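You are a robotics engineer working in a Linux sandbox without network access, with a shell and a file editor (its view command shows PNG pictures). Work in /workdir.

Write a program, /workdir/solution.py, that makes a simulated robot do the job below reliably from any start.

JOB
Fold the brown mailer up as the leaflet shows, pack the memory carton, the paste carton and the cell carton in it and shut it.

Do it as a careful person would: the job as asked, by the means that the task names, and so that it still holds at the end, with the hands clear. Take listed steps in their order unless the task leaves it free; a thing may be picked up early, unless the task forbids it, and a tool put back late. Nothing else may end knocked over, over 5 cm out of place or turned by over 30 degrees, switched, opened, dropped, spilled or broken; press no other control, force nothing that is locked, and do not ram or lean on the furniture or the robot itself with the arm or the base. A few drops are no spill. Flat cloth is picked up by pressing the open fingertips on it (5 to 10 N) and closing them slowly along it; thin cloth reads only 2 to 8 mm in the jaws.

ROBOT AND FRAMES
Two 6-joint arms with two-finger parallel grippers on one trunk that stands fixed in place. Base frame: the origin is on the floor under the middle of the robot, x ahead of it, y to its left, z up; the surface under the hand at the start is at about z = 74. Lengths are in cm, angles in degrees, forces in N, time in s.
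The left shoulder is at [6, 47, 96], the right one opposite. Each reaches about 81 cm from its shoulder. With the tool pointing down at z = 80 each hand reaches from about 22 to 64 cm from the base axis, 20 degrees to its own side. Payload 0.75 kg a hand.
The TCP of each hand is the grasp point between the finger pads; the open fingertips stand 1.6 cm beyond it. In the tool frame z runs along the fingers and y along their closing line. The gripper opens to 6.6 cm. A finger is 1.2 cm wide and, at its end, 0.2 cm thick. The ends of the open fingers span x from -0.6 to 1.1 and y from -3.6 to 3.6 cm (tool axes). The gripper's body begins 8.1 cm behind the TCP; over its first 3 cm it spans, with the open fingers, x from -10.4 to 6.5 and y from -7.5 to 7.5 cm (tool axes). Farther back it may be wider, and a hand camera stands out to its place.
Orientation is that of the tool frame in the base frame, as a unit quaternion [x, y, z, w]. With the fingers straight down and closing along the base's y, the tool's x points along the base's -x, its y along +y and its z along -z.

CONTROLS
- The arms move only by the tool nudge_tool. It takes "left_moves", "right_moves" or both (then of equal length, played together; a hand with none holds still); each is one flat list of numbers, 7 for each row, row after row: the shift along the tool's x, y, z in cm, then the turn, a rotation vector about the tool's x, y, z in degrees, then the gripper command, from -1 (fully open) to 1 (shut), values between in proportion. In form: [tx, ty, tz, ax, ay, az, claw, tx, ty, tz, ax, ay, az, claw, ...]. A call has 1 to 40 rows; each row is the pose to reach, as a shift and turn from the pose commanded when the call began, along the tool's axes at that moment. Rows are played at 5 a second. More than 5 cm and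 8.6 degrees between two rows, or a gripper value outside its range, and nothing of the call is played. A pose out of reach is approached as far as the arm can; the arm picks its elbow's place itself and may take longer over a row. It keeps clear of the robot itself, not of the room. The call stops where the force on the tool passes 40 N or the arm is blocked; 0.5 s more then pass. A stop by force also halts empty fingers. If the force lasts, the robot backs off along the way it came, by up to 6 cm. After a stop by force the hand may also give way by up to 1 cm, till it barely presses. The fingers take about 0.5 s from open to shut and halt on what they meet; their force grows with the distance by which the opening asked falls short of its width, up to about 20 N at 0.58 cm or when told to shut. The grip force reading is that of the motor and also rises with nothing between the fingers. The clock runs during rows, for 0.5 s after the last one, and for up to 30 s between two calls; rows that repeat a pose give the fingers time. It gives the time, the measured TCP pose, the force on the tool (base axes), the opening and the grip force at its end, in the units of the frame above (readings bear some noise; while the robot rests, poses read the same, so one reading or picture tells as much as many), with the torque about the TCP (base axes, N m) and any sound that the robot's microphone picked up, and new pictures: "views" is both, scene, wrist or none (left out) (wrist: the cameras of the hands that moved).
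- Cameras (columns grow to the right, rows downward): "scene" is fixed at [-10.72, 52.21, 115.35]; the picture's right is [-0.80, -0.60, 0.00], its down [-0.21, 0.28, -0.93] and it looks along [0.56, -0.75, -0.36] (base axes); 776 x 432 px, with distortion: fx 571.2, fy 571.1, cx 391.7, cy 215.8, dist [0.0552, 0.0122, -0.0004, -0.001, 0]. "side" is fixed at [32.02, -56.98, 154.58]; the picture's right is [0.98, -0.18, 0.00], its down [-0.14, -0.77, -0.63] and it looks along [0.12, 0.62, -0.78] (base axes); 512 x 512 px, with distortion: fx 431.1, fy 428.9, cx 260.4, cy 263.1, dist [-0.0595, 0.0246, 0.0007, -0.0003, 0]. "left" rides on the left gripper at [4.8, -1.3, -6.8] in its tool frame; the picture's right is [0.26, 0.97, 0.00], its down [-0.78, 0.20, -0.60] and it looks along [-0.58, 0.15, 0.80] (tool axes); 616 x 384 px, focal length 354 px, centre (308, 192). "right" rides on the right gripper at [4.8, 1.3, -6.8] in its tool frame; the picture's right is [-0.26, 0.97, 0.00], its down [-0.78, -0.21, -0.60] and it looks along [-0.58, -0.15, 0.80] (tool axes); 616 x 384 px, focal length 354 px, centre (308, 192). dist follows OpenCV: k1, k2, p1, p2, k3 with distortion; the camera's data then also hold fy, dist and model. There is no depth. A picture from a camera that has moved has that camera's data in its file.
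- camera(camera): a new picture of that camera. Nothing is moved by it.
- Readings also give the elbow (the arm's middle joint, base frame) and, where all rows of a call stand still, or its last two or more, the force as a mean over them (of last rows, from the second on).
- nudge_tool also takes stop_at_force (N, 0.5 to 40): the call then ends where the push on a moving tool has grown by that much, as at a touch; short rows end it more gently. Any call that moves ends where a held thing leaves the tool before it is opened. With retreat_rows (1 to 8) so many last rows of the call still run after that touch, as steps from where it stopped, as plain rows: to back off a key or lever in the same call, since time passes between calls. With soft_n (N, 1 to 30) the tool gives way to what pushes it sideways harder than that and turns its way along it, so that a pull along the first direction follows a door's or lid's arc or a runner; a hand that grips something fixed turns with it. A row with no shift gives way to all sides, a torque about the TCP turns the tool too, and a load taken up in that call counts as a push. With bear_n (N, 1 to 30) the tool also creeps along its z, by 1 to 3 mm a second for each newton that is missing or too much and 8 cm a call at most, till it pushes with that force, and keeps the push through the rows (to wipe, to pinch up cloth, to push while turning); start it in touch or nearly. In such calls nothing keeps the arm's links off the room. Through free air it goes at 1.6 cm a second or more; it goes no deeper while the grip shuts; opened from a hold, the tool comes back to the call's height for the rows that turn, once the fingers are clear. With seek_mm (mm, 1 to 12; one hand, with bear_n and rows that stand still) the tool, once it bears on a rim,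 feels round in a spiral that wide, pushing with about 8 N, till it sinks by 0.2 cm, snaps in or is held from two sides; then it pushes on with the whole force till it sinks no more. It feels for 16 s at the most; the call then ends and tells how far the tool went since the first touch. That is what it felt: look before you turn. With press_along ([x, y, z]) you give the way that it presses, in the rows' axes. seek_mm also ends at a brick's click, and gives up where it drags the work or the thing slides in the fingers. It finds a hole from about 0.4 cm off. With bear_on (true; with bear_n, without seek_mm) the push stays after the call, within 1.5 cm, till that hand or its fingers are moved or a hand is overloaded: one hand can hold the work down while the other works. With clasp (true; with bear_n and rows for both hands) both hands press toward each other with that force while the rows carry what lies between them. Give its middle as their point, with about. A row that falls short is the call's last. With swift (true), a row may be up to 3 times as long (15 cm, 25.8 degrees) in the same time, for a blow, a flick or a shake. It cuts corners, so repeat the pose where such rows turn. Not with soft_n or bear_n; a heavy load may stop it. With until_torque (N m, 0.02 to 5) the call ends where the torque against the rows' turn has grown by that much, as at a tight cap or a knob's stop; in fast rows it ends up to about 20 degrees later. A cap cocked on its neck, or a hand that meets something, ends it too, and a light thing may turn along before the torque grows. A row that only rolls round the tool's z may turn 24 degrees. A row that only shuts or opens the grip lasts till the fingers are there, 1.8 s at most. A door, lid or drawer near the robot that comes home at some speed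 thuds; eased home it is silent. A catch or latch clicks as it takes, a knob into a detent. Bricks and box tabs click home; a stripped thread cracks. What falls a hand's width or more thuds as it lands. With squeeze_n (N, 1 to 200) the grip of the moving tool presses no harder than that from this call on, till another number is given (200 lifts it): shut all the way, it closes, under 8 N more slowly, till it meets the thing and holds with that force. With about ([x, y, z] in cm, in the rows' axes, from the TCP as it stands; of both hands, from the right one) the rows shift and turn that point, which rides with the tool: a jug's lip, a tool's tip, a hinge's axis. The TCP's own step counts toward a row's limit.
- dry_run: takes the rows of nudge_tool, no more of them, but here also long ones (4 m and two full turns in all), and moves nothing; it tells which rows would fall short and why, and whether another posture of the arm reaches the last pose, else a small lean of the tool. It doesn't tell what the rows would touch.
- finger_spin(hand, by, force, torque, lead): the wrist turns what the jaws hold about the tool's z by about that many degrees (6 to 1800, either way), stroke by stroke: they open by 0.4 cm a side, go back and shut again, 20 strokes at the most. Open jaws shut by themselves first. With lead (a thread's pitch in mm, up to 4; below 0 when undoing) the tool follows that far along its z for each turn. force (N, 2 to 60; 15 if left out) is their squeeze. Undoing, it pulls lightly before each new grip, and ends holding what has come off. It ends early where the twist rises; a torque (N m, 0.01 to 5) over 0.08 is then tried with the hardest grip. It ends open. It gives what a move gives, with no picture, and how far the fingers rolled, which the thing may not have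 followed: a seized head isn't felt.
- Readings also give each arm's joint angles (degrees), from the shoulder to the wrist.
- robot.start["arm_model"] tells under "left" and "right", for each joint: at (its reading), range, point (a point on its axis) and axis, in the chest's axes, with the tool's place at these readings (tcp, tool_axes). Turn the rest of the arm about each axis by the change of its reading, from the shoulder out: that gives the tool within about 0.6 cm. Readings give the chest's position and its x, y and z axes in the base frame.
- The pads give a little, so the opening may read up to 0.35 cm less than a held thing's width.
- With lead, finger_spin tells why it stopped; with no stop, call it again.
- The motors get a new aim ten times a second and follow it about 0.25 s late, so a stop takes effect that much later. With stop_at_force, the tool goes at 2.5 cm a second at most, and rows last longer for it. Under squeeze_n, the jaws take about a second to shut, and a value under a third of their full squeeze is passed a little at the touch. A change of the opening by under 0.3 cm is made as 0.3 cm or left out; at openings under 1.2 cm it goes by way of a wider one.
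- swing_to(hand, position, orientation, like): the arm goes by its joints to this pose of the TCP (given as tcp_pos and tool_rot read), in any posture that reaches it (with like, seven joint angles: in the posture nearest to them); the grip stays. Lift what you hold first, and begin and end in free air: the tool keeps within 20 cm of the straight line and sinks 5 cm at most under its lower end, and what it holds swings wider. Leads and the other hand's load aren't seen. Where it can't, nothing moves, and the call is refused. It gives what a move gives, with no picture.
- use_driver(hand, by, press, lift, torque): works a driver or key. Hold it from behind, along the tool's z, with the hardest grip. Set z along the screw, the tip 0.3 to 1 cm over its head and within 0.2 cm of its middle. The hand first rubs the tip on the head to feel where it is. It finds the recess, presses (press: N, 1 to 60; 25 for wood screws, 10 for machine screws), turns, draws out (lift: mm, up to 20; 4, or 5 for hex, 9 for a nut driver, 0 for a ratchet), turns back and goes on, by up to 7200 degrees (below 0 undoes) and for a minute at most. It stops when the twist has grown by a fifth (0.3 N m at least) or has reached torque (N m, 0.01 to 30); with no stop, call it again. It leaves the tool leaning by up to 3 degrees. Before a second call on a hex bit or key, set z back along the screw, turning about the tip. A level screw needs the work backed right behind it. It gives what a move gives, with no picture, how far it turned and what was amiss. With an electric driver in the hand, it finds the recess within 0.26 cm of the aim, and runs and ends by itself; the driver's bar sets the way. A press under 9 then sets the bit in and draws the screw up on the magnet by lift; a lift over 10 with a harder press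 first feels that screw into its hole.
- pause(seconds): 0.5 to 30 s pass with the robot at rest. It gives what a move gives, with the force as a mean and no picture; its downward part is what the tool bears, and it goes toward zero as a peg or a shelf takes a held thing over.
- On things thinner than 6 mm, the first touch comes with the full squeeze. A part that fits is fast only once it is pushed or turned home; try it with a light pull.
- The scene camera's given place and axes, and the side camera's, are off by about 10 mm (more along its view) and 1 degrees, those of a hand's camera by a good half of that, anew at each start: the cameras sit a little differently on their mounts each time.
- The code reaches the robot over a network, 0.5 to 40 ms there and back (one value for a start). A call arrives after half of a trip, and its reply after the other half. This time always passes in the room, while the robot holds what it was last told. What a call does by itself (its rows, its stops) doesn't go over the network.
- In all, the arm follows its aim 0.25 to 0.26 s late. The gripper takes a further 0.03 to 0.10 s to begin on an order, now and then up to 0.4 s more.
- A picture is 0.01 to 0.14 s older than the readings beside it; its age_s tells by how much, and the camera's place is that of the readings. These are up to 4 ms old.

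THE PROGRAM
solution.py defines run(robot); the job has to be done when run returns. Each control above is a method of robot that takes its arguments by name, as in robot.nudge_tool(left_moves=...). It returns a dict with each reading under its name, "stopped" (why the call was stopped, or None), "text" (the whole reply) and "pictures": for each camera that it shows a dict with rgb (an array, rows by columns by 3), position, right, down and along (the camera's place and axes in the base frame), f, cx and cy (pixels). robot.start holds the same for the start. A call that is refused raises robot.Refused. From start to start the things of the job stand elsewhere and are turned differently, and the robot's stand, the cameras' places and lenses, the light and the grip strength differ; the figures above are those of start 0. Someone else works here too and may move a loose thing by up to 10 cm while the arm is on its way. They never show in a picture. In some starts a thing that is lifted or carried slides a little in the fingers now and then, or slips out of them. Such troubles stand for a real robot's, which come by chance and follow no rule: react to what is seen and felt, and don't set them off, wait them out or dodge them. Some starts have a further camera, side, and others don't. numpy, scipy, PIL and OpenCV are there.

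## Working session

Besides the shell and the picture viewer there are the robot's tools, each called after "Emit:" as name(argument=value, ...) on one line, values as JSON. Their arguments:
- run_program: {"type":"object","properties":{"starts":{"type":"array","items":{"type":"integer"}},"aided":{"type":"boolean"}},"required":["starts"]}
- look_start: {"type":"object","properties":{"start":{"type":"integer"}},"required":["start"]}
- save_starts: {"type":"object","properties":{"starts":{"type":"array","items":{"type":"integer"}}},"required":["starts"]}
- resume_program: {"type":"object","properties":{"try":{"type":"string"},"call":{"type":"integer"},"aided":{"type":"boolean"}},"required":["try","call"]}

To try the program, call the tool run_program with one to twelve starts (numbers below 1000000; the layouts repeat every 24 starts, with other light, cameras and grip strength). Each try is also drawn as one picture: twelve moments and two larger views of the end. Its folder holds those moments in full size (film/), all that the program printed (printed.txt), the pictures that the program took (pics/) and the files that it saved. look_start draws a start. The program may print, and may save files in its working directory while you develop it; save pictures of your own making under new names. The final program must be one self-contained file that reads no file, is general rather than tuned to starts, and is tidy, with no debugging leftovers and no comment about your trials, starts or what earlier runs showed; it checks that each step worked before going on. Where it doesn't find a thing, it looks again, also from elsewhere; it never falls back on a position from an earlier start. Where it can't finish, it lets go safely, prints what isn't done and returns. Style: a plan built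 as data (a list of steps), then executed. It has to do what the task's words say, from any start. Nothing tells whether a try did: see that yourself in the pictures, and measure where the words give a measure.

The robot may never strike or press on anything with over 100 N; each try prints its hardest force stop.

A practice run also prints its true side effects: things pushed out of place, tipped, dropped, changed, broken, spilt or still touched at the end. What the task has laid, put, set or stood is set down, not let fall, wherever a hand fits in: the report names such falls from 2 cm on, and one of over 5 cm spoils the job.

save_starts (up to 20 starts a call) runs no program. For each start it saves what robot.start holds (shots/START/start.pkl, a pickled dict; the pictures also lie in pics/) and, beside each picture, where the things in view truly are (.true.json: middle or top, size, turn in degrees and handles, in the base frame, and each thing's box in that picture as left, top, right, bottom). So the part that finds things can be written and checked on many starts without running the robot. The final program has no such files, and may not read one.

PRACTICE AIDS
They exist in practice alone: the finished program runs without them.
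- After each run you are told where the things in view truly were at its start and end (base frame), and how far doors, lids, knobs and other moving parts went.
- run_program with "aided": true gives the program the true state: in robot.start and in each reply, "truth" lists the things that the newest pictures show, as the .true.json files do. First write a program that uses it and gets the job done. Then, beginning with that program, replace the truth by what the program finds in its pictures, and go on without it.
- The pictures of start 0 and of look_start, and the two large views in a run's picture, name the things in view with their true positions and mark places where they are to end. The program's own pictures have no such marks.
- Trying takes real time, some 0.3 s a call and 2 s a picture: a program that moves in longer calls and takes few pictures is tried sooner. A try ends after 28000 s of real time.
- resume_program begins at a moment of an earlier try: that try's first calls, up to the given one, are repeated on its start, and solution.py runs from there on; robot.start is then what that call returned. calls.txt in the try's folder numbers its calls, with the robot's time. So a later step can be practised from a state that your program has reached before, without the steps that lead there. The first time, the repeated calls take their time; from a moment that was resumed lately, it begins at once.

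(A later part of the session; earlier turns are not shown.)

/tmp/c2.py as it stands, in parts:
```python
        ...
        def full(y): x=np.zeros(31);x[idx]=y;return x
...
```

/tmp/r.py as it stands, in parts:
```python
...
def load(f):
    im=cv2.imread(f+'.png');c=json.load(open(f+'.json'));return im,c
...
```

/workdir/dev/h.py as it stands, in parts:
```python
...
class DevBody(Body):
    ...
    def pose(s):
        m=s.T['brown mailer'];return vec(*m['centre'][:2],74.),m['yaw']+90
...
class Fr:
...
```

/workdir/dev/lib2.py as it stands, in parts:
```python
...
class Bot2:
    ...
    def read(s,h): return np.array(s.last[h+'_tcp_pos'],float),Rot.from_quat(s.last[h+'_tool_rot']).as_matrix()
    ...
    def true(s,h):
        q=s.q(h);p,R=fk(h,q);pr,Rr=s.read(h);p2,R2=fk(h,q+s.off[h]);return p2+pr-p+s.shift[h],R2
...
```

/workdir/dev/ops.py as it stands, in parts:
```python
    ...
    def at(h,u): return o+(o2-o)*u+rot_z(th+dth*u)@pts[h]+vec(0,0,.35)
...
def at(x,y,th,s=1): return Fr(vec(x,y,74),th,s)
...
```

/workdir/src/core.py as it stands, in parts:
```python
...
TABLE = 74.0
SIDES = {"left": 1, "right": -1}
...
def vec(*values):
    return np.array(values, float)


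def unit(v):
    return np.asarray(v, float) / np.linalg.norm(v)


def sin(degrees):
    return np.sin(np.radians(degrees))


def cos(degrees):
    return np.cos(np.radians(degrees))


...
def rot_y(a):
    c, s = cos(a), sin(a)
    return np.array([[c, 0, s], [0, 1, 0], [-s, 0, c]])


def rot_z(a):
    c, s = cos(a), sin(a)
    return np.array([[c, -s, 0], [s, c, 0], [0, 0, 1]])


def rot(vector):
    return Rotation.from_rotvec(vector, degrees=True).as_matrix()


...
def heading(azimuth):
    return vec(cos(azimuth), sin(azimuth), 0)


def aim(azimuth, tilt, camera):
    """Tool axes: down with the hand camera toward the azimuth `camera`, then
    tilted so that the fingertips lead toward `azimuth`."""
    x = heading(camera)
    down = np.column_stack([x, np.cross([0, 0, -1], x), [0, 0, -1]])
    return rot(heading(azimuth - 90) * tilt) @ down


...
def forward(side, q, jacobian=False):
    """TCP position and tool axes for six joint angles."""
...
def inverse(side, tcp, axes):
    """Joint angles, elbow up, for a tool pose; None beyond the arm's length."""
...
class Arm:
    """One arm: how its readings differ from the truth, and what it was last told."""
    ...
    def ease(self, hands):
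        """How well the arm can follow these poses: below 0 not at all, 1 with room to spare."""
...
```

View /workdir/runs/041_start20/film.png

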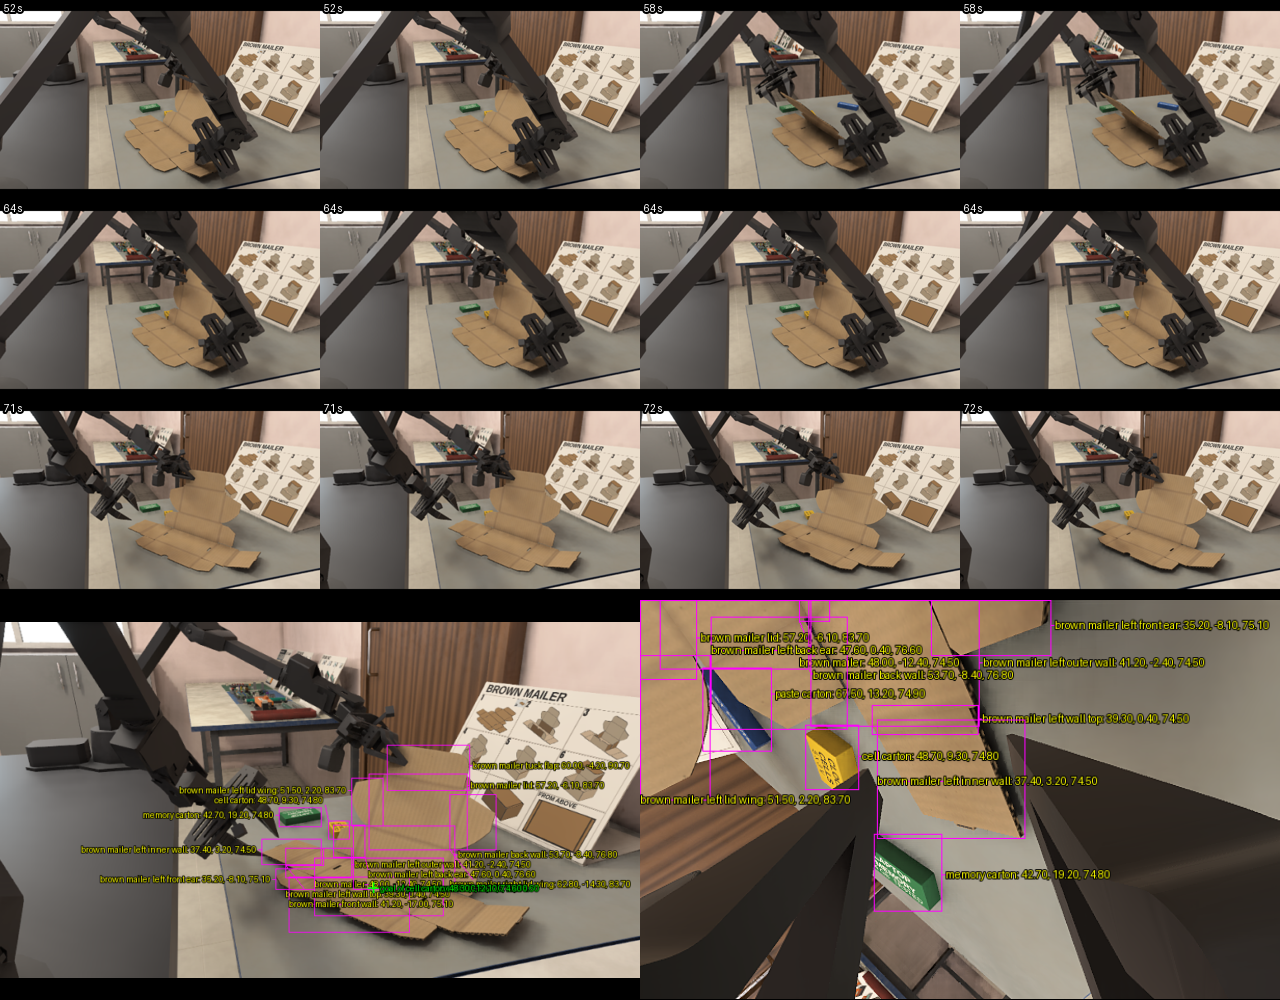

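```bash
cd /workdir; cat /tmp/j.py; cat dev/flat.py; cat dev/cal.py; cat dev/finger.py; cat dev/mont.py; python3 -c "
import json;d=json.load(open('shots/20/pics/000_scene.true.json'));print(d.keys());[print(t) for t in d['things']]"
```

```text
def job(b):
    rng=np.random.default_rng(0);out=[];n=0
    while n<420:
        h=('left','right')[n%2];a=b[h];o,R0=a.read
        R=aim(rng.uniform(-100,100),rng.uniform(0,68),rng.uniform(-180,180));y=SIDES[h]*rng.uniform(-15,35);z=rng.choice([74.5,74.5,76,78,81,85])
        H=[Hand(vec(x,y,z),R,3.) for x in np.arange(42,11,-1.)]
        st=Hand(o,R0,3.);st=st.moved(st.lever)
        ok=all((lambda q:q is not None and q[4]>12 and abs(q[3])<140 and abs(q[5])<160)(a.joints(g)) for g in [st.toward(H[0],u) for u in np.linspace(0,1,12)]+H[:22])
        if not ok or (R@vec(0,7.5,0))[2]**2>(z-74-R[2,2]*9.7)**2 or z-R[2,2]*12.6-11*R[2,0]<74: continue
        n+=1;rows=[float(v) for g in H for v in(*R0.T@(g.tcp-o),*turn_between(R0,R),g.claw)]
        try: t=b.robot.dry_run(**{h+'_moves':rows})['text']
        except b.robot.Refused as e: t='refused '+str(e)
        out.append((h,y,z,R,t))
    pickle.dump(out,open('keep.pkl','wb'));print(out[0][4][:900])
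import sys;sys.path.insert(0,'/workdir/dev')
from lib1 import *
from scipy.optimize import least_squares
from scipy.ndimage import map_coordinates as mc
HALF=[(-11.37,1.0),(-11.37,8.5),(-11.2,8.5),(-11.1,10.7),(-9.6,13.05),(-5.75,13.05),(-5.5,12.6),(-5.3,12.6),(-5.3,15.13),(-4.95,15.13),(-4.6,21.8),(-1.1,21.8),(-.8,21.97),(.8,21.97),(1.1,21.8),(4.6,21.8),(4.95,15.13),(5.3,15.13),(5.3,12.6),(5.5,12.6),(5.75,13.05),(9.6,13.05),(11.1,10.7),(11.2,8.5),(11.8,8.5),(12.3,9.7),(13.7,11.4),(16.0,13.0),(19.0,13.0),(20.72,7.71),(21.39,7.71),(21.39,7.22),(25.0,7.2),(26.42,6.62),(27.02,5.2),(27.02,0)]
def samples(H,ds=0.5):
    P=[];N=[];I=[]
    for s in(1,-1):
        for i in range(len(H)-1):
            a=A(H[i][0],s*H[i][1]);b=A(H[i+1][0],s*H[i+1][1]);L=np.linalg.norm(b-a)
            if L<0.9: continue
            t=(b-a)/L;n=s*A(-t[1],t[0])
            for u in np.linspace(0.3,L-0.3,max(2,int(L/ds))): P.append(a+t*u);N.append(n);I.append(i+u/L)
    return np.c_[P,np.zeros(len(P))],np.c_[N,np.zeros(len(P))],np.array(I)
def chroma(rgb):
    f=cv2.GaussianBlur(rgb.astype(np.float32),(0,0),0.7)
    return (f[...,0]-f[...,2])/(f.sum(2)/3+25),f.sum(2)/3
def fit(pic,o,M,H=HALF):
    c,l=chroma(pic['rgb']);Rc=np.array([pic['right'],pic['down'],pic['along']]).T;pc=A(*pic['position'])
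    u,_,v=np.linalg.svd(Rc);Rc=u@v
    P,N,I=samples(H);P=P@M.T+o;N=N@M.T
    P=P.copy();P[:,2]+=np.where(((pc-P)*N).sum(1)>0,0.15,0.3)
    def proj(x,P):
        q=(P-pc-x[3:])@(Rot.from_rotvec(x[:3]).as_matrix()@Rc);return q[:,:2]/np.maximum(q[:,2:],1)*pic['f']+[pic['cx'],pic['cy']]
    x=np.zeros(6);dark=cv2.dilate((l<60).astype(np.uint8),np.ones((3,3)));dark=cv2.dilate(cv2.morphologyEx(dark,cv2.MORPH_OPEN,np.ones((9,9))),np.ones((5,5))).astype(float)
    for rad in(45,30,20,12,8,5,4,4):
        uv=proj(x,P);T=np.cross(N,[0,0,1]);t=proj(x,P+T*.05)-uv;n=np.c_[t[:,1],-t[:,0]];n/=np.linalg.norm(n,axis=1)[:,None]+1e-9
        n*=np.sign(((proj(x,P+N*.05)-uv)*n).sum(1))[:,None]
        s=np.arange(-rad-3,rad+3.01,0.5);G=uv[:,None]+n[:,None]*s[None,:,None]
        v=mc(c,[G[...,1],G[...,0]],order=1,cval=np.nan);dk=mc(dark,[G[...,1],G[...,0]],order=0,cval=1)
        g=np.nan_to_num(v[:,:-6]-v[:,6:])*(dk[:,:-6]+dk[:,6:]==0);ss=s[3:-3]
        k=np.argmax(g*np.exp(-(ss/rad)**2/2),1);gm=g[np.arange(len(k)),k]
        w=np.clip(g-0.6*gm[:,None],0,None)*(abs(ss[None]-ss[k][:,None])<3);d=(w*ss).sum(1)/(w.sum(1)+1e-9)
        ok=gm>0.12;tg=uv+n*d[:,None]
        f=lambda x:np.r_[((proj(x,P[ok])-tg[ok])*n[ok]).sum(1),x[:3]*10*(rad/10),x[3:]*(rad/10)**2*3]
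        x=least_squares(f,x,loss='cauchy',f_scale=max(0.7,rad/5)).x
    res=((proj(x,P)-tg)*n).sum(1);sc=((proj(x,P+N*.05)-proj(x,P))*n).sum(1)/.05
    return dict(x=x,p=pc+x[3:],R=Rot.from_rotvec(x[:3]).as_matrix()@Rc,ok=ok,res=res,cm=-res/sc,I=I,uv=proj(x,P),P=P,tg=tg,n=n)
if __name__=='__main__':
    L=pickle.load(open('/workdir/runs/007_start20/log.pkl','rb'))
    o=A(34.55,-7.5,74);M=Rz(np.radians(-13))
    out=[];ims=[]
    for cmd,r,pics in L[1:]:
        for h,p in pics.items():
            f=fit(p,o,M);f.update(h=h,r=r,pic={k:v for k,v in p.items() if k!='rgb'});out.append(f)
            print(h,np.degrees(f['x'][:3]),f['x'][3:],f['ok'].sum(),(abs(f['res'][f['ok']])<1.5).mean().round(2))
            im=p['rgb'][:,:,::-1].copy()
            for u,k in zip(f['uv'],f['ok']): cv2.circle(im,tuple(np.clip(u,-9999,9999).astype(int)),2,(0,255,0) if k else (0,0,255),-1)
            ims.append(cv2.resize(im,None,fx=.5,fy=.5,interpolation=cv2.INTER_AREA))
    pickle.dump(out,open('/tmp/fits.pkl','wb'))
    cv2.imwrite('/tmp/m.png',np.vstack([np.hstack(ims[i:i+4]) for i in (0,4,22,26)]))
    I=np.concatenate([f['I'][f['ok']] for f in out]);c=np.concatenate([f['cm'][f['ok']] for f in out])
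    for i in range(len(HALF)-1):
        m=(I>=i)&(I<i+1)
        if m.sum()>10:
            fr=I[m]-i;print(HALF[i],HALF[i+1],m.sum(),np.array([np.median(c[m][(fr>=a)&(fr<a+.34)]) if ((fr>=a)&(fr<a+.34)).any() else np.nan for a in(0,.33,.66)]))
import sys;sys.path.insert(0,'/workdir/dev')
from lib1 import *
from scipy.optimize import least_squares
F=pickle.load(open('/tmp/fits.pkl','rb'))
def grav(h,q):
    g=SG[h];R1=Rz(g*q[0])@Ry(q[1]);R2=R1@Ry(q[2]);p,R,J=fk(h,q,True);e=SH[h]+R1@A(5.955,0,30);w=e+R2@A(0,0,30)
    ms=[(0.8,SH[h]+R1@A(1,0,20),2),(0.32,e+R2@A(0,0,10),3),(0.41,e+R2@A(0,0,25),4),(0.12,w+R[:,2]*4,5),(0.6,w+R@A(-1,0,9),6)]
    pt=[SH[h],SH[h],e,w,w,w];t=np.zeros(6)
    for m,c,n in ms:
        for j in range(n): t[j]+=np.cross(c-pt[j],A(0,0,-9.81*m))@J[3:,j]/100
    return t
for h in('right','left'):
    G=[f for f in F if f['h']==h]
    for f in G:
        r=f['r'];f['tp']=A(*r[h+'_tcp_pos']);f['tR']=Rot.from_quat(r[h+'_tool_rot']).as_matrix();f['q']=ik(h,f['tp'],f['tR']);f['g']=grav(h,f['q'])
        f['m']=f['ok']&(abs(f['res'])<1.5)
        pc=f['pic'];f['cR']=f['tR'].T@np.array([pc['right'],pc['down'],pc['along']]).T;f['cp']=f['tR'].T@(A(*pc['position'])-f['tp'])
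    cp=np.mean([f['cp'] for f in G],0);cR=Rot.from_matrix([f['cR'] for f in G]).mean().as_matrix();print(h,cp,np.std([f['cp'] for f in G],0),np.round(cR,4).tolist())
    def campose(x,f):
        q=f['q']+np.radians(x[12:18]+x[18:24]*f['g']+x[24:30]*np.tanh(f['g']*20));p,R=fk(h,q)
        p=p+R@(cp+x[3:6]);R=R@Rot.from_rotvec(x[:3],degrees=True).as_matrix()@cR
        B=Rot.from_rotvec(x[6:9],degrees=True).as_matrix()
        return B@(p-SH[h])+SH[h]+x[9:12],B@R
    def res(x):
        o=[]
        for f in G:
            p,R=campose(x,f);q=(f['P'][f['m']]-p)@R;pc=f['pic']
            o.append(((q[:,:2]/q[:,2:]*pc['f']*(1+x[30]/100)+[pc['cx'],pc['cy']]-f['tg'][f['m']])*f['n'][f['m']]).sum(1))
        return np.concatenate(o)
    for name,idx in[('mount',range(6)),('mount+base',range(12)),('mount+off',[*range(6),*range(12,18)]),('mount+off+sag',[*range(6),*range(12,24)]),('mount+off+bl',[*range(6),*range(12,18),*range(24,30)]),('mount+off+sag+bl',[*range(6),*range(12,30)]),('all',range(31))]:
        idx=list(idx)
        def full(y): x=np.zeros(31);x[idx]=y;return x
        y=least_squares(lambda y:np.r_[res(full(y)),y*1.0],np.zeros(len(idx))).x;x=full(y)
        print(name,'rms',res(x).std().round(2),'\n   mount',x[:6],'base',x[6:12],'\n   off',x[12:18],'sag',x[18:24],'bl',x[24:30],x[30].round(2))
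import sys,glob;sys.path.insert(0,'/workdir/dev')
from lib1 import *
from scipy.optimize import least_squares
from scipy.ndimage import map_coordinates as mc
CR={'right':np.array([[-.2559,-.7756,-.577],[.9667,-.2053,-.1528],[0,-.597,.8022]])}
u,_,v=np.linalg.svd(CR['right']);CR['right']=u@v
CR['left']=np.diag([1,-1,1])@CR['right']@np.diag([-1,1,1])
CP={'right':A(4.77,1.29,-6.78),'left':A(4.77,-1.29,-6.78)}
def edges(g,w):
    x0,x1,zt,t,xa,xb,T,ya,y0=g;P=[];D=[];I=[]
    for s in(1,-1):
        for a,b,n in(((x1,t,zt),(xb,T,-2),14),((x0,y0,zt),(xa,ya,-2),14),((x0,y0,zt),(x1,y0,zt),6)):
            a=A(*a);b=A(*b);u=np.linspace(.05,1,n) if n>6 else np.linspace(.15,.85,n)
            p=a+u[:,None]*(b-a);p[:,1]=s*(p[:,1]+w/2);P.append(p);D.append(np.tile((b-a)*[1,s,1],(n,1)));I.append(np.tile([0.25,s*(w/2+.3),-.5],(n,1)))
    return np.vstack(P),np.vstack(D),np.vstack(I)
def pr(h,x,P,pic):
    q=(P-CP[h]-x[3:])@(Rot.from_rotvec(x[:3],degrees=True).as_matrix()@CR[h]);return q[:,:2]/q[:,2:]*pic['f']+[pic['cx'],pic['cy']]
def normals(h,x,g,w,pic):
    P,D,I=edges(g,w);uv=pr(h,x,P,pic);t=pr(h,x,P+D*.01,pic)-uv;n=np.c_[t[:,1],-t[:,0]];n/=np.linalg.norm(n,axis=1)[:,None]
    return P,uv,n*np.sign(((uv-pr(h,x,I,pic))*n).sum(1))[:,None]
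def fit(h,pic,w,g,x=None):
    l=np.log(cv2.GaussianBlur(pic['rgb'].astype(np.float32).mean(2),(0,0),.7)+25)
    rads=(25,15,8,4,3) if x is None else (4,3)
    if x is None:
        best=-9;ls=cv2.GaussianBlur(l,(0,0),3)
        for d in np.mgrid[-1:1.01:.2,-1:1.01:.2,-1:1.01:.33].reshape(3,-1).T:
            xx=np.r_[0,0,0,d];P,uv,n=normals(h,xx,g,w,pic);f=lambda p:mc(ls,p[:,::-1].T,order=1,mode='nearest')
            sc=np.clip(f(uv+7*n)-f(uv-7*n),-.5,.5).mean()
            if sc>best: best,x=sc,xx
        rads=(10,6,4,3)
    for rad in rads:
        P,uv,n=normals(h,x,g,w,pic);s=np.arange(-rad-2,rad+2.01,.5);G=uv[:,None]+n[:,None]*s[None,:,None]
        v=np.exp(mc(l,[G[...,1],G[...,0]],order=1,cval=np.nan));gr=np.nan_to_num((v[:,4:]-v[:,:-4])/v[:,:-4].min(1,keepdims=True));ss=s[2:-2]
        k=gr.argmax(1);gm=gr.max(1);wt=np.clip(gr-.6*gm[:,None],0,None)*(abs(ss[None]-ss[k][:,None])<3);d=(wt*ss).sum(1)/(wt.sum(1)+1e-9);ok=gm>.2;tg=uv+n*d[:,None]
        r=least_squares(lambda x:np.r_[((pr(h,x,P,pic)-tg)*n).sum(1)[ok]*2,x[:3]/.4,x[3:]/.4],x,loss='soft_l1');x=r.x
    return x,ok,tg,n,((pr(h,x,P,pic)-tg)*n).sum(1)
if __name__=='__main__':
    S=[]
    for s in range(24):
        d=pickle.load(open(f'/workdir/shots/{s}/start.pkl','rb'))
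        for h in SG: S.append((h,d['pictures'][h],6.6))
    g=A(-.25,.75,1.6,.1,-1.3,1.9,1.3,.2,0);X=[None]*len(S)
    for it in range(3):
        F=[fit(h,p,w,g,x) for (h,p,w),x in zip(S,X)];X=[f[0] for f in F]
        def res(z):
            P=edges(z[:9],6.6)[0];o=[]
            for i,((h,p,w),f) in enumerate(zip(S,F)):
                x=z[9+6*i:15+6*i];o+=[((pr(h,x,P,p)-f[2])*f[3]).sum(1)[f[1]]*2,x[:3]/.4,x[3:]/.4]
            return np.concatenate(o+[z[8:9]*100])
        z=least_squares(res,np.r_[g,np.concatenate(X)],x_scale='jac',max_nfev=6).x;g=z[:9];X=list(z[9:].reshape(-1,6))
        print(g,np.std(X,0),np.mean(X,0))
    F=[fit(h,p,w,g) for (h,p,w) in S]
    print(np.array([np.r_[np.std(f[4][f[1]]),f[1].sum()] for f in F]).T);print(np.abs(np.array([f[0] for f in F])-X).max(0));print(F[40][0],F[41][0],S[40][0])
    print(np.nanmedian([np.where(f[1],f[4],np.nan) for f in F],0))
import sys,cv2,numpy as np,os
def mont(files,out,n=2,scale=1.0,rot=False):
    ims=[]
    if os.path.exists(out): os.remove(out)
    files=[f for f in files if os.path.exists(f)]
    for f in files:
        im=cv2.imread(f)
        if rot and ('left' in os.path.basename(f) or 'right' in os.path.basename(f)): im=im[::-1,::-1].copy()
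        im=cv2.resize(im,None,fx=scale,fy=scale,interpolation=cv2.INTER_CUBIC if scale>1 else cv2.INTER_AREA)
        cv2.putText(im,os.path.basename(f)[:-4],(5,16),0,0.5,(0,255,255),1)
        ims.append(im)
    H=max(i.shape[0] for i in ims);W=max(i.shape[1] for i in ims)
    ims=[cv2.copyMakeBorder(i,0,H-i.shape[0],0,W-i.shape[1],0) for i in ims]
    while len(ims)%n: ims.append(np.zeros_like(ims[0]))
    cv2.imwrite(out,np.vstack([np.hstack(ims[i:i+n]) for i in range(0,len(ims),n)]))
if __name__=='__main__':
    mont(sys.argv[3:],'/tmp/m.png',int(sys.argv[1]),float(sys.argv[2]),True)
dict_keys(['time_s', 'things'])
{'name': 'brown mailer', 'centre': [34.5, -7.5, 74.1], 'size': [17.6, 10.3, 0.3], 'yaw': -103.0, 'tilt': 0, 'foot_top_z': [74.0, 74.3], 'box': [305, 285, 393, 356]}
{'name': 'memory carton', 'centre': [42.7, 19.2, 74.8], 'size': [8.2, 4.2, 1.6], 'yaw': -171.0, 'tilt': 0, 'foot_top_z': [74.0, 75.6], 'box': [338, 225, 389, 248]}
{'name': 'brown mailer inside', 'top': [34.9, -7.6, 74.3], 'size': [13.2, 7.6], 'yaw': -103.0}
{'name': 'paste carton', 'centre': [67.5, 13.2, 74.9], 'size': [9.0, 2.6, 1.8], 'yaw': 131.0, 'tilt': 0, 'foot_top_z': [74.0, 75.8], 'box': [478, 220, 531, 243]}
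{'name': 'cell carton', 'centre': [48.7, 9.3, 74.8], 'size': [5.2, 3.6, 1.6], 'yaw': 88.0, 'tilt': 0, 'foot_top_z': [74.0, 75.6], 'box': [398, 241, 427, 264]}
{'name': 'brown mailer back wall', 'centre': [42.6, -9.3, 74.1], 'moves': 'turns', 'axis': [-0.22, -0.98, 0.0], 'pivot': [39.5, -8.7, 74.1], 'now': -0.0, 'shut_open': [90.0, 0.0], 'box': [385, 284, 445, 351]}
{'name': 'brown mailer front wall', 'centre': [26.5, -5.7, 74.1], 'moves': 'turns', 'axis': [0.22, 0.98, 0.0], 'pivot': [29.5, -6.4, 74.1], 'now': 0.0, 'shut_open': [90.0, 0.0], 'box': [252, 288, 315, 358]}
{'name': 'brown mailer right outer wall', 'centre': [31.9, -19.3, 74.1], 'moves': 'turns', 'axis': [-0.98, 0.22, 0.0], 'pivot': [32.6, -16.2, 74.1], 'now': -0.0, 'shut_open': [90.0, 0.0], 'box': [300, 351, 397, 390]}
{'name': 'brown mailer right back ear', 'centre': [40.1, -19.8, 74.1], 'handles': [[39.4, -21.4, 74.1]], 'moves': 'turns', 'axis': [-0.98, 0.22, 0.0], 'pivot': [40.9, -17.6, 74.1], 'now': 0.0, 'shut_open': [90.0, 0.0], 'box': [395, 347, 444, 375]}
{'name': 'brown mailer right front ear', 'centre': [24.2, -16.3, 74.1], 'handles': [[24.2, -18.0, 74.1]], 'moves': 'turns', 'axis': [-0.98, 0.22, 0.0], 'pivot': [24.5, -14.0, 74.1], 'now': -0.0, 'shut_open': [90.0, 0.0], 'box': [252, 354, 303, 382]}
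{'name': 'brown mailer right wall top', 'centre': [31.2, -22.7, 74.1], 'moves': 'turns', 'axis': [-0.98, 0.22, 0.0], 'pivot': [31.2, -22.3, 74.1], 'now': -0.0, 'shut_open': [90.0, 0.0], 'box': [303, 383, 394, 392]}
{'name': 'brown mailer left outer wall', 'centre': [37.1, 4.2, 74.1], 'moves': 'turns', 'axis': [0.98, -0.22, 0.0], 'pivot': [36.4, 1.1, 74.1], 'now': -0.0, 'shut_open': [90.0, 0.0], 'box': [315, 267, 386, 287]}
{'name': 'brown mailer left back ear', 'centre': [44.8, 1.2, 74.1], 'handles': [[44.8, 2.9, 74.1]], 'moves': 'turns', 'axis': [0.98, -0.22, 0.0], 'pivot': [44.5, -1.1, 74.1], 'now': 0.0, 'shut_open': [90.0, 0.0], 'box': [386, 271, 426, 286]}
{'name': 'brown mailer left front ear', 'centre': [28.9, 4.7, 74.1], 'handles': [[29.6, 6.3, 74.1]], 'moves': 'turns', 'axis': [0.98, -0.22, 0.0], 'pivot': [28.2, 2.6, 74.1], 'now': -0.0, 'shut_open': [90.0, 0.0], 'box': [274, 275, 315, 290]}
{'name': 'brown mailer lid', 'centre': [50.6, -11.1, 74.1], 'moves': 'turns', 'axis': [-0.22, -0.98, 0.0], 'pivot': [45.7, -10.0, 74.1], 'now': -0.0, 'shut_open': [90.0, 0.0], 'box': [428, 284, 525, 345]}
{'name': 'brown mailer right inner wall', 'centre': [30.4, -26.0, 74.1], 'handles': [[29.9, -28.3, 74.1]], 'moves': 'turns', 'axis': [-0.98, 0.22, 0.0], 'pivot': [31.1, -23.0, 74.1], 'now': -0.0, 'shut_open': [90.0, 0.0], 'box': [300, 387, 395, 434]}
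```

```bash
cd /workdir; cat > src/model.py <<'EOF'


# ---------------------------------------------------------------- the mailer
# Its own frame lies on the table under the middle of its floor: x points to the
# lid, y to the left. All outlines are those of the flat blank.

CARD = 0.3
WALL_X, WALL_HEIGHT, LID_LENGTH = 5.15, 6.3, 9.94
SIDE_Y, EAR_Y, WING_Y = 8.82, 8.5, 7.71
TOP_Y, INNER_Y, EDGE_Y = 15.13, 15.82, 21.8


def mirrored(half):
    return half + [(x, -y) for x, y in half[::-1]]


def panels():
    """name: (parent, a point of the crease, the way out from it, outline)."""
    table = {
        "floor": (None, (0, 0), (1, 0), mirrored([(-5.15, 8.82), (5.15, 8.82)])),
        "front wall": ("floor", (-5.15, 0), (-1, 0), mirrored([(-11.37, 1), (-11.37, 8.5), (-5.15, 8.5)])),
        "back wall": ("floor", (5.15, 0), (1, 0), mirrored([(5.15, 8.5), (11.45, 8.5)])),
        "lid": ("back wall", (11.45, 0), (1, 0), mirrored([(11.45, 7.71), (21.39, 7.71)])),
        "tuck": ("lid", (21.39, 0), (1, 0), mirrored([(21.39, 7.22), (25, 7.2), (26.42, 6.62), (27.02, 5.2)]))}
    ear = [(5.5, 8.5), (5.5, 12.6), (5.75, 13.05), (9.6, 13.05), (11.1, 10.7), (11.2, 8.5)]
    for side, s in SIDES.items():
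        for name, parent, y, outline in (
                ("front ear", "front wall", EAR_Y, [(-x, y) for x, y in ear]),
                ("back ear", "back wall", EAR_Y, ear),
                ("wing", "lid", WING_Y, [(11.75, 7.71), (11.8, 8.5), (12.3, 9.7), (13.7, 11.4), (16, 13),
                                         (19, 13), (20.72, 7.71)]),
                ("outer wall", "floor", SIDE_Y, [(-5.3, 8.82), (-5.3, 15.13), (5.3, 15.13), (5.3, 8.82)]),
                ("wall top", f"{side} outer wall", TOP_Y,
                 [(-4.95, 15.13), (-4.91, 15.82), (4.91, 15.82), (4.95, 15.13)]),
                ("inner wall", f"{side} wall top", INNER_Y,
                 [(-4.91, 15.82), (-4.6, 21.8), (4.6, 21.8), (4.91, 15.82)])):
            table[f"{side} {name}"] = (parent, (0, s * y), (0, s), [(x, s * y) for x, y in outline])
    return table


PANELS = panels()


@dataclass
class Mailer:
    """Where the mailer lies, and how far each crease is folded (degrees)."""
    x: float
    y: float
    turn: float
    folds: dict = field(default_factory=dict)

    @property
    def origin(self):
        return vec(self.x, self.y, TABLE)

    def folded(self, folds):
        return replace(self, folds={**self.folds, **folds})

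    def frame(self, name):
        """Axes and shift that take points of the flat blank to where this panel has them."""
        parent, crease, out, _ = PANELS[name]
        if parent is None:
            return rot_z(self.turn), self.origin
        axes, shift = self.frame(parent)
        crease = vec(*crease, CARD / 2)
        fold = rot(vec(out[1], -out[0], 0) * self.folds.get(name, 0))
        return axes @ fold, shift + axes @ (crease - fold @ crease)

    def point(self, name, x, y, z=CARD / 2):
        axes, shift = self.frame(name)
        return shift + axes @ vec(x, y, z)

    def outline(self, name, z=CARD / 2):
        axes, shift = self.frame(name)
        return shift + np.array([(x, y, z) for x, y in PANELS[name][3]]) @ axes.T
EOF
cat > dev/clear.py <<'EOF'
# offline clearance + drawing; exec after core/model
def _box(x,y,z,n=1.2):
    g=[np.linspace(a,b,max(2,int(abs(b-a)/n)+1)) for a,b in(x,y,z)];P=np.stack(np.meshgrid(*g,indexing='ij'),-1).reshape(-1,3)
    return P[np.any([(P[:,i]==g[i][0])|(P[:,i]==g[i][-1]) for i in range(3)],0)]
def gparts(side,h):
    parts={};w=h.width/2
    for s in(1,-1):
        for nm,Z in(('tip',np.arange(1.6,-.5,-.4)),('fin',np.arange(-.8,-8.1,-.6))):
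            P=[]
            for z in Z:
                f=lambda v:np.interp(-z,[-1.6,2.09,5.5,8.1],v)
                for x in np.linspace(f([-.17,-1.49,-3,-3]),f([.8,1.59,3,3]),5):
                    for y in(f([0,0,0,0]),f([.26,1.74,2.6,2.8])): P.append((x,s*(w+y),z))
            parts[nm+'+-'[s<0]]=np.array(P)
    c=-1.3*SIDES[side]
    parts['rail']=_box((-2.2,2.2),(-7.5,7.5),(-10,-8.1));parts['body']=_box((-3.5,3.5),(-3.5,3.5),(-20,-8.1));parts['cube']=_box((3.5,6.4),(c-2.2,c+2.2),(-10,-6.8));parts['mount']=_box((-11,-3.5),(-3,3),(-14,-11))
    out={k:h.tcp+P@h.axes.T for k,P in parts.items()}
    q=inverse(side,h.tcp,h.axes)
    if q is not None:
        _,pts=forward(side,q,True);a,b=pts[3],pts[2];d=unit(b-a);u=unit(np.cross(d,[0,0,1]));v=np.cross(d,u)
        out['arm']=np.array([a+d*t+3*(u*cos(k)+v*sin(k)) for t in range(-2,30,2) for k in range(0,360,45)])
    return out
def pdist(m,name,P):
    R,o=m.frame(name);L=(P-o)@R;poly=np.array(PANELS[name][3],float);a=poly;b=np.roll(poly,-1,0);e=b-a
    t=np.clip(((L[:,None,:2]-a)*e).sum(2)/(e*e).sum(1),0,1);d=np.linalg.norm(L[:,None,:2]-a-t[...,None]*e,axis=2).min(1)
    cr=e[:,0]*(L[:,None,1]-a[:,1])-e[:,1]*(L[:,None,0]-a[:,0]);ins=(cr>=-1e-9).all(1)|(cr<=1e-9).all(1);d[ins]=0
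    z=L[:,2]-.15;D=np.hypot(d,z)-.15
    if ins.any() and z[ins].min()<-.15 and z[ins].max()>.15 and np.abs(z[ins]).min()<.45: return -min(-z[ins].min(),z[ins].max())-.15
    return D.min()
def clear(m,lim=1.,skip=(),**hands):
    out=[];G={s:gparts(s,h) for s,h in hands.items()}
    for s,g in G.items():
        for k,P in g.items():
            if not k.startswith('tip') and P[:,2].min()-74<lim: out.append((P[:,2].min()-74,s[0]+k,'table'))
            for n in PANELS:
                if k.startswith('tip') and n in skip: continue
                d=pdist(m,n,P)
                if d<(lim if k[:3] not in('tip','fin') else .3): out.append((d,s[0]+k,''.join(w[0] for w in n.split()).upper() if n not in('floor','tuck') and 'wing' not in n else n))
    if len(G)==2:
        from scipy.spatial import cKDTree
        for k,P in G['left'].items():
            for j,Q_ in G['right'].items():
                d=cKDTree(P).query(Q_)[0].min()
                if d<2.5: out.append((d,'l'+k,'r'+j))
    return ' '.join(f'{a}/{b}:{d:.1f}' for d,a,b in sorted(out)[:6])
def draw(m,views=((200,30),(270,10),(180,89)),size=330,span=46,label='',**hands):
    ims=[]
    for az,el in views:
        f=-(heading(az+m.turn)*cos(el)+vec(0,0,sin(el)));r=unit(np.cross(f,[0,0,1]));d=np.cross(f,r);c=m.origin+vec(0,0,8);im=np.full((size,size,3),255,np.uint8)
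        pr=lambda P:(np.c_[(P-c)@r,(P-c)@d]*size/span+size/2).astype(np.int32);it=[]
        for n in PANELS:
            P=m.outline(n);sh=.6+.4*abs(m.frame(n)[0][:,2]@unit(vec(.3,.5,.8)));it.append((((P-c)@f).mean(),pr(P),(90*sh,160*sh,220*sh)))
        for s,h in hands.items():
            g=gparts(s,h)
            for k in'+-': g['fin'+k]=np.vstack([g['fin'+k],g.pop('tip'+k)])
            for k,P in g.items(): it.append((((P-c)@f).mean(),cv2.convexHull(pr(P))[:,0],(200,120,90) if s=='left' else (110,170,110)))
        for _,p,col in sorted(it,key=lambda t:-t[0]):
            o=im.copy();cv2.fillPoly(o,[p],col);im=cv2.addWeighted(o,.7,im,.3,0);cv2.polylines(im,[p],True,(0,0,0))
        cv2.putText(im,label,(3,14),0,.45,(0,0,200));ims.append(im)
    return np.hstack(ims)
EOF
cat > dev/x.sh <<'EOF'
#!/bin/bash
cd /workdir; cat src/core.py src/model.py dev/h.py dev/ops.py "$1" > solution.py
EOF
cat > dev/q.py <<'EOF'
for f in('src/core','src/model','dev/h','dev/ops','dev/clear'): exec(open(f'/workdir/{f}.py').read())
def Q(h,hand):
    q=inverse(h,hand.tcp,hand.axes);return None if q is None else q.round().astype(int)
ST=pickle.load(open('/workdir/shots/20/start.pkl','rb'));ARM={s:Arm(s,ST) for s in SIDES}
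def E(h,*hands): return round(float(ARM[h].ease(hands)),1)
EOF
cat > /tmp/a.py <<'EOF'
exec(open('/workdir/dev/q.py').read())
m=Mailer(45.1,-8.3,15,{'back wall':74,'lid':6,'right inner wall':18});F=at(45.1,-8.3,15);FR=at(45.1,-8.3,15,-1)
Rh=FR((0,14.2,.3),aim(-90,40,180));ims=[]
for X,cam in((2.5,180),(-2.5,180),(-2.5,0)):
  for a in(-3,20,44):
    h=F((X,15.72,.3),aim(90,a,cam),6.1,-1 if cam else 1);mm=m.folded({'left inner wall':max(a,0)})
    print(X,cam,a,Q('left',h),E('left',h),clear(mm,left=h,right=Rh))
  ims.append(draw(mm,left=h,right=Rh))
cv2.imwrite('/tmp/m.png',np.vstack(ims[1:]))
EOF
python3 /tmp/a.py
```

```text
2.5 180 -3 [44 47 77  2 54 58] 1.0 rtip-/ROW:-0.1 ltip-/LWT:-0.0 rtip+/ROW:-0.0 ltip+/LIW:0.0 ltip-/LIW:0.0 ltip-/LOW:0.2
2.5 180 20 [48 64 41 -9 93 64] 0.6 lmount/left wing:-2.1 rtip-/ROW:-0.1 ltip-/LWT:-0.1 rtip+/ROW:-0.0 ltip-/LIW:0.0 ltip+/LIW:0.0
2.5 180 44 None -9.0 lmount/left wing:-2.2 lmount/L:-2.1 rtip-/ROW:-0.1 ltip-/LWT:-0.1 ltip-/LOW:-0.0 rtip+/ROW:-0.0
-2.5 180 -3 [49 43 85  2 50 63] 1.0 rtip-/ROW:-0.1 ltip-/LWT:-0.0 rtip+/ROW:-0.0 ltip+/LIW:0.0 ltip-/LIW:0.0 ltip-/LOW:0.2
-2.5 180 20 [53 58 54 -7 87 70] 1.0 lmount/left wing:-1.0 rtip-/ROW:-0.1 ltip-/LWT:-0.1 rtip+/ROW:-0.0 ltip-/LIW:0.0 ltip+/LIW:0.0
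-2.5 180 44 None -9.0 lmount/L:-1.5 lmount/left wing:-1.3 rtip-/ROW:-0.1 ltip-/LWT:-0.1 ltip-/LOW:-0.0 rtip+/ROW:-0.0
-2.5 0 -3 [  50   42   86    2   49 -116] 1.0 rtip-/ROW:-0.1 ltip+/LWT:-0.0 rtip+/ROW:-0.0 ltip-/LIW:0.0 ltip+/LIW:0.0 ltip+/LOW:0.2
-2.5 0 20 [  53   58   55   -7   86 -110] 1.0 rtip-/ROW:-0.1 ltip+/LWT:-0.1 rtip+/ROW:-0.0 ltip+/LIW:0.0 ltip-/LIW:0.0 ltip+/LOW:0.2
-2.5 0 44 None -9.0 rtip-/ROW:-0.1 ltip+/LWT:-0.1 ltip+/LOW:-0.0 rtip+/ROW:-0.0 ltip+/LIW:0.0 ltip-/LIW:0.1
```

View /tmp/m.png

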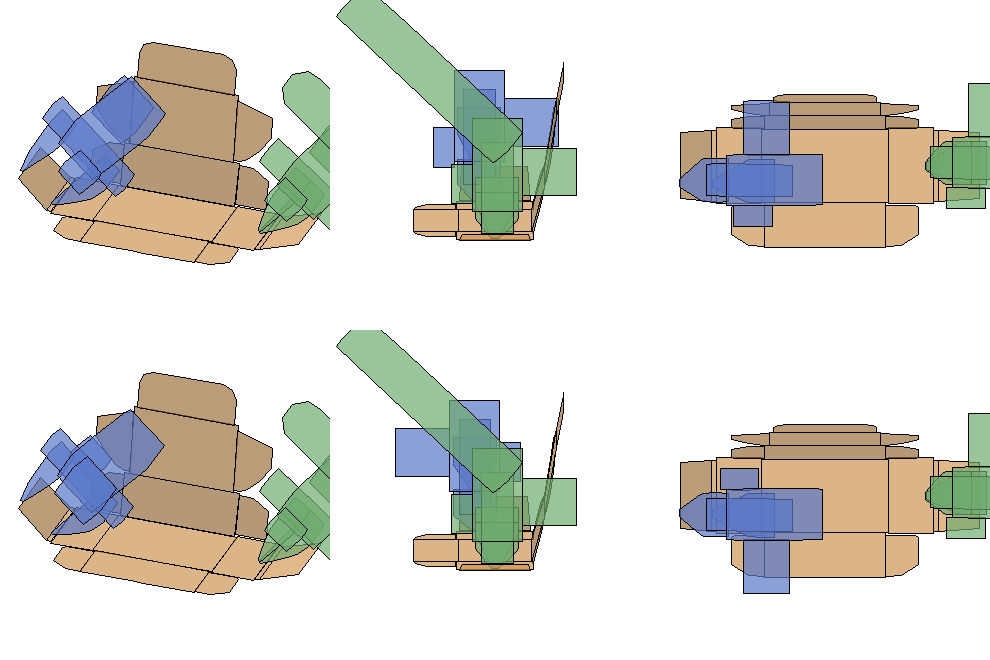

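```bash
cd /workdir
cat >> dev/h.py <<'EOF'
def mailer(b):
    o,th=b.pose();return Mailer(o[0],o[1],th,{n.replace('lid wing','wing').replace('tuck flap','tuck'):t['now'] for n,t in b.T.items() if 'now' in t})
def crease(m,name,x):
    parent,c,out,_=PANELS[name];R,o=m.frame(parent);G=Fr(o+R@vec(x,c[1],0),0);G.M=R@np.diag([1,out[1],1]);G.s=out[1];return G
EOF
cat > /tmp/a.py <<'EOF'
exec(open('/workdir/dev/q.py').read())
for P in((42,-12,0),(44,-12,10),(42,-12,-10)):
  m=Mailer(*P);F=at(*P);print(P)
  for nm,X,wall,sg in(('right back ear',7.7,'back wall',1),('right front ear',-7.7,'front wall',-1)):
    G=crease(m,nm,X)
    for lean in(0,12): print(' scoop',nm,lean,E('right',*[G((0,-.5,.3),rot_y(-lean)@aim(90,a,180),5,-1) for a in(-3,20,44)]))
    for cam in(180,0):
     for pre in(-20,0,20):
      H=[];c=[]
      for a in(0,20,40,60):
        mm=m.folded({wall:a,nm:50});h=crease(mm,nm,X)((0,2.2*cos(50),.15+2.2*sin(50)),aim(-90,40,cam)@rot_y(pre*sg*(1 if cam==0 else -1)),.3);H.append(h)
      print(' ',nm,cam,pre,E('right',*H),[str(Q('right',h)) for h in(H[0],H[-1])],[round(h.axes[0,2],1) for h in(H[0],H[-1])],clear(mm,skip=PANELS,right=H[-1]))
EOF
python3 /tmp/a.py | sed 's/np.float64//g'
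```

```text
(42, -12, 0)
 scoop right back ear 0 -0.9
 scoop right back ear 12 0.6
  right back ear 180 -20 0.9 ['[ 13  55  69  43  76 -13]', '[  21   31  123  126   30 -127]'] [(-0.3), (0.5)] rfin-/RBE:-0.0 rfin+/RBE:-0.0
  right back ear 180 0 0.1 ['[ 14  43  94  56  48 -27]', '[  23   40  130  157   58 -155]'] [(0.0), (0.7)] rfin+/RBE:0.0 rfin-/RBE:0.0 rcube/RIW:0.6 rcube/RWT:0.6 rcube/table:0.9 rcube/ROW:1.0
  right back ear 180 20 -2.1 ['[ 18  36 112  96  28 -62]', '[  27   54  128  169   88 -162]'] [(0.3), (0.8)] rcube/table:-2.3 rcube/ROW:-1.8 rcube/RFE:-1.1 rrail/RIW:-0.7 rbody/RIW:-0.6 rrail/table:-0.4
  right back ear 0 -20 0.2 ['[ 13  54  72  44  75 166]', '[ 21  32 124 128  30  51]'] [(-0.3), (0.5)] rfin+/RBE:-0.0 rfin-/RBE:0.0
  right back ear 0 0 -2.2 ['[ 14  42  95  57  48 153]', '[ 23  41 130 157  59  24]'] [(0.0), (0.7)] rmount/table:-2.7 rfin-/RBE:0.0 rfin+/RBE:0.0 rmount/RIW:0.8
  right back ear 0 20 -5.4 ['[ 19  36 113  98  28 116]', '[ 27  55 127 170  89  18]'] [(0.3), (0.8)] rmount/table:-7.6 rrail/RIW:-1.3 rbody/RIW:-1.2 rrail/table:-1.0 rbody/table:-0.9 rfin+/RWT:-0.7
 scoop right front ear 0 1.0
 scoop right front ear 12 1.0
  right front ear 180 -20 0.6 ['[  29   25  143  140   34 -101]', '[ 16  41 101  49  69  13]'] [(0.3), (-0.5)] rfin-/RFE:-0.0 rfin+/RFE:0.0
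  right front ear 180 0 -2.2 ['[ 21  27 130  82  37 -53]', '[14 55 86 52 91 12]'] [(0.0), (-0.7)] rmount/table:-2.7 rfin+/RFE:0.0 rfin-/RFE:0.0 rmount/RIW:0.8
  right front ear 180 20 -5.4 ['[ 19  36 113  54  57 -30]', '[ 14  69  70  57 111  14]'] [(-0.3), (-0.8)] rmount/table:-7.6 rrail/RIW:-1.3 rbody/RIW:-1.2 rrail/table:-1.0 rbody/table:-0.9 rfin-/RWT:-0.7
  right front ear 0 -20 -9.0 ['[ 30  25 144 142  35  78]', '[  17   40  102   49   69 -167]'] [(0.3), (-0.5)] rfin+/RFE:-0.0 rfin-/RFE:0.0
  right front ear 0 0 -9.0 ['[ 22  27 131  83  37 126]', '[  14   54   87   52   91 -168]'] [(0.0), (-0.7)] rcube/RIW:-0.0 rfin-/RFE:0.0 rfin+/RFE:0.0 rcube/table:0.0 rcube/RWT:0.7 rcube/ROW:0.9
  right front ear 0 20 -9.0 ['[ 19  35 114  55  56 149]', '[  14   68   71   56  111 -166]'] [(-0.3), (-0.8)] rcube/table:-3.1 rcube/ROW:-1.1 rcube/RIW:-0.7 rrail/RIW:-0.7 rbody/RIW:-0.6 rrail/table:-0.4
(44, -12, 10)
 scoop right back ear 0 -9.0
 scoop right back ear 12 -0.0
  right back ear 180 -20 -0.6 ['[15 71 35 39 94 -7]', '[  17   37  110   98   33 -108]'] [(-0.4), (0.3)] rfin+/RBE:-0.0 rfin-/RBE:0.0
  right back ear 180 0 0.1 ['[ 15  52  74  47  61 -22]', '[  17   43  118  135   53 -145]'] [(-0.1), (0.5)] rfin+/RBE:0.0 rfin-/RBE:0.0 rcube/RIW:0.6 rcube/RWT:0.6 rcube/table:0.9 rcube/ROW:1.0
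  right back ear 180 20 -2.1 ['[ 16  43  96  74  36 -47]', '[  19   54  118  151   80 -158]'] [(0.2), (0.7)] rcube/table:-2.3 rcube/ROW:-1.8 rcube/RFE:-1.1 rrail/RIW:-0.7 rbody/RIW:-0.6 rrail/table:-0.4
  right back ear 0 -20 -0.2 ['[ 15  69  40  39  92 171]', '[ 17  37 111 100  33  70]'] [(-0.4), (0.3)] rfin-/RBE:-0.0 rfin+/RBE:0.0
  right back ear 0 0 -2.2 ['[ 15  51  76  48  60 157]', '[ 17  43 119 136  54  34]'] [(-0.1), (0.5)] rmount/table:-2.7 rfin-/RBE:0.0 rfin+/RBE:0.0 rmount/RIW:0.8
  right back ear 0 20 -5.4 ['[ 17  42  98  75  36 131]', '[ 19  56 118 151  80  22]'] [(0.2), (0.7)] rmount/table:-7.6 rrail/RIW:-1.3 rbody/RIW:-1.2 rrail/table:-1.0 rbody/table:-0.9 rfin+/RWT:-0.7
 scoop right front ear 0 1.0
 scoop right front ear 12 1.0
  right front ear 180 -20 1.0 ['[ 20  28 133 108  35 -85]', '[16 49 83 41 81 15]'] [(0.2), (-0.6)] rfin+/RFE:-0.0 rfin-/RFE:0.0
  right front ear 180 0 -2.2 ['[ 16  32 117  63  46 -45]', '[ 14  64  64  46 104  17]'] [(-0.1), (-0.8)] rmount/table:-2.7 rfin+/RFE:0.0 rfin-/RFE:0.0 rmount/RIW:0.8
  right front ear 180 20 -5.4 ['[ 17  42  98  44  68 -28]', '[ 15  82  40  57 126  26]'] [(-0.4), (-0.9)] rmount/table:-7.6 rrail/RIW:-1.3 rbody/RIW:-1.2 rrail/table:-1.0 rbody/table:-0.9 rfin-/RWT:-0.7
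  right front ear 0 -20 -9.0 ['[ 20  28 134 110  35  93]', '[  16   48   85   41   81 -165]'] [(0.2), (-0.6)] rfin+/RFE:-0.0 rfin-/RFE:0.0
  right front ear 0 0 -9.0 ['[ 17  32 119  64  45 134]', '[  14   63   66   45  104 -163]'] [(-0.1), (-0.8)] rcube/RIW:-0.0 rfin-/RFE:0.0 rfin+/RFE:0.0 rcube/table:0.0 rcube/RWT:0.7 rcube/ROW:0.9
  right front ear 0 20 -9.0 ['[ 16  41 100  44  67 151]', '[  15   80   42   56  126 -154]'] [(-0.4), (-0.9)] rcube/table:-3.1 rcube/ROW:-1.1 rcube/RIW:-0.7 rrail/RIW:-0.7 rbody/RIW:-0.6 rrail/table:-0.4
(42, -12, -10)
 scoop right back ear 0 -0.6
 scoop right back ear 12 0.6
  right back ear 180 -20 0.4 ['[ 12  48  85  49  65 -15]', '[  26   29  130  152   29 -142]'] [(-0.2), (0.6)] rfin-/RBE:-0.0 rfin+/RBE:0.0
  right back ear 180 0 -0.1 ['[ 14  37 106  67  40 -30]', '[  30   39  136  176   62 -159]'] [(0.1), (0.8)] rfin+/RBE:0.0 rfin-/RBE:0.0 rcube/RIW:0.6 rcube/RWT:0.6 rcube/table:0.9 rcube/ROW:1.0
  right back ear 180 20 -9.0 ['[ 21  32 120 121  24 -78]', '[  36   54  132 -172   92 -160]'] [(0.4), (0.9)] rcube/table:-2.3 rcube/ROW:-1.8 rcube/RFE:-1.1 rrail/RIW:-0.7 rbody/RIW:-0.6 rrail/table:-0.4
  right back ear 0 -20 0.3 ['[ 12  47  87  50  64 165]', '[ 26  29 131 154  30  37]'] [(-0.2), (0.6)] rfin-/RBE:-0.0 rfin+/RBE:0.0
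  right back ear 0 0 -2.2 ['[ 15  37 107  68  39 149]', '[ 30  40 136 176  63  21]'] [(0.1), (0.8)] rmount/table:-2.7 rfin-/RBE:0.0 rfin+/RBE:0.0 rmount/RIW:0.8
  right back ear 0 20 -9.0 ['[ 21  32 121 123  24 100]', '[  36   55  131 -171   93   20]'] [(0.4), (0.9)] rmount/table:-7.6 rrail/RIW:-1.3 rbody/RIW:-1.2 rrail/table:-1.0 rbody/table:-0.9 rfin+/RWT:-0.7
 scoop right front ear 0 1.0
 scoop right front ear 12 1.0
  right front ear 180 -20 0.1 ['[  41   24  146  168   34 -109]', '[ 17  37 111  58  61  12]'] [(0.4), (-0.3)] rfin+/RFE:-0.0 rfin-/RFE:0.0
  right front ear 180 0 -2.2 ['[ 28  25 136 103  32 -61]', '[14 50 99 60 82  9]'] [(0.1), (-0.5)] rmount/table:-2.7 rfin+/RFE:0.0 rfin-/RFE:0.0 rmount/RIW:0.8
  right front ear 180 20 -5.4 ['[ 21  32 121  67  49 -32]', '[ 13  64  84  62 102   9]'] [(-0.2), (-0.7)] rmount/table:-7.6 rrail/RIW:-1.3 rbody/RIW:-1.2 rrail/table:-1.0 rbody/table:-0.9 rfin-/RWT:-0.7
  right front ear 0 -20 -9.0 ['[ 42  24 146 169  35  70]', '[  18   36  112   59   61 -168]'] [(0.4), (-0.3)] rfin-/RFE:-0.0 rfin+/RFE:0.0
  right front ear 0 0 -9.0 ['[ 28  24 137 105  31 118]', '[  14   49  100   60   82 -171]'] [(0.1), (-0.5)] rcube/RIW:-0.0 rfin-/RFE:0.0 rfin+/RFE:0.0 rcube/table:0.0 rcube/RWT:0.7 rcube/ROW:0.9
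  right front ear 0 20 -9.0 ['[ 22  31 123  67  49 147]', '[  13   63   86   62  102 -171]'] [(-0.2), (-0.7)] rcube/table:-3.1 rcube/ROW:-1.1 rcube/RIW:-0.7 rrail/RIW:-0.7 rbody/RIW:-0.6 rrail/table:-0.4
```

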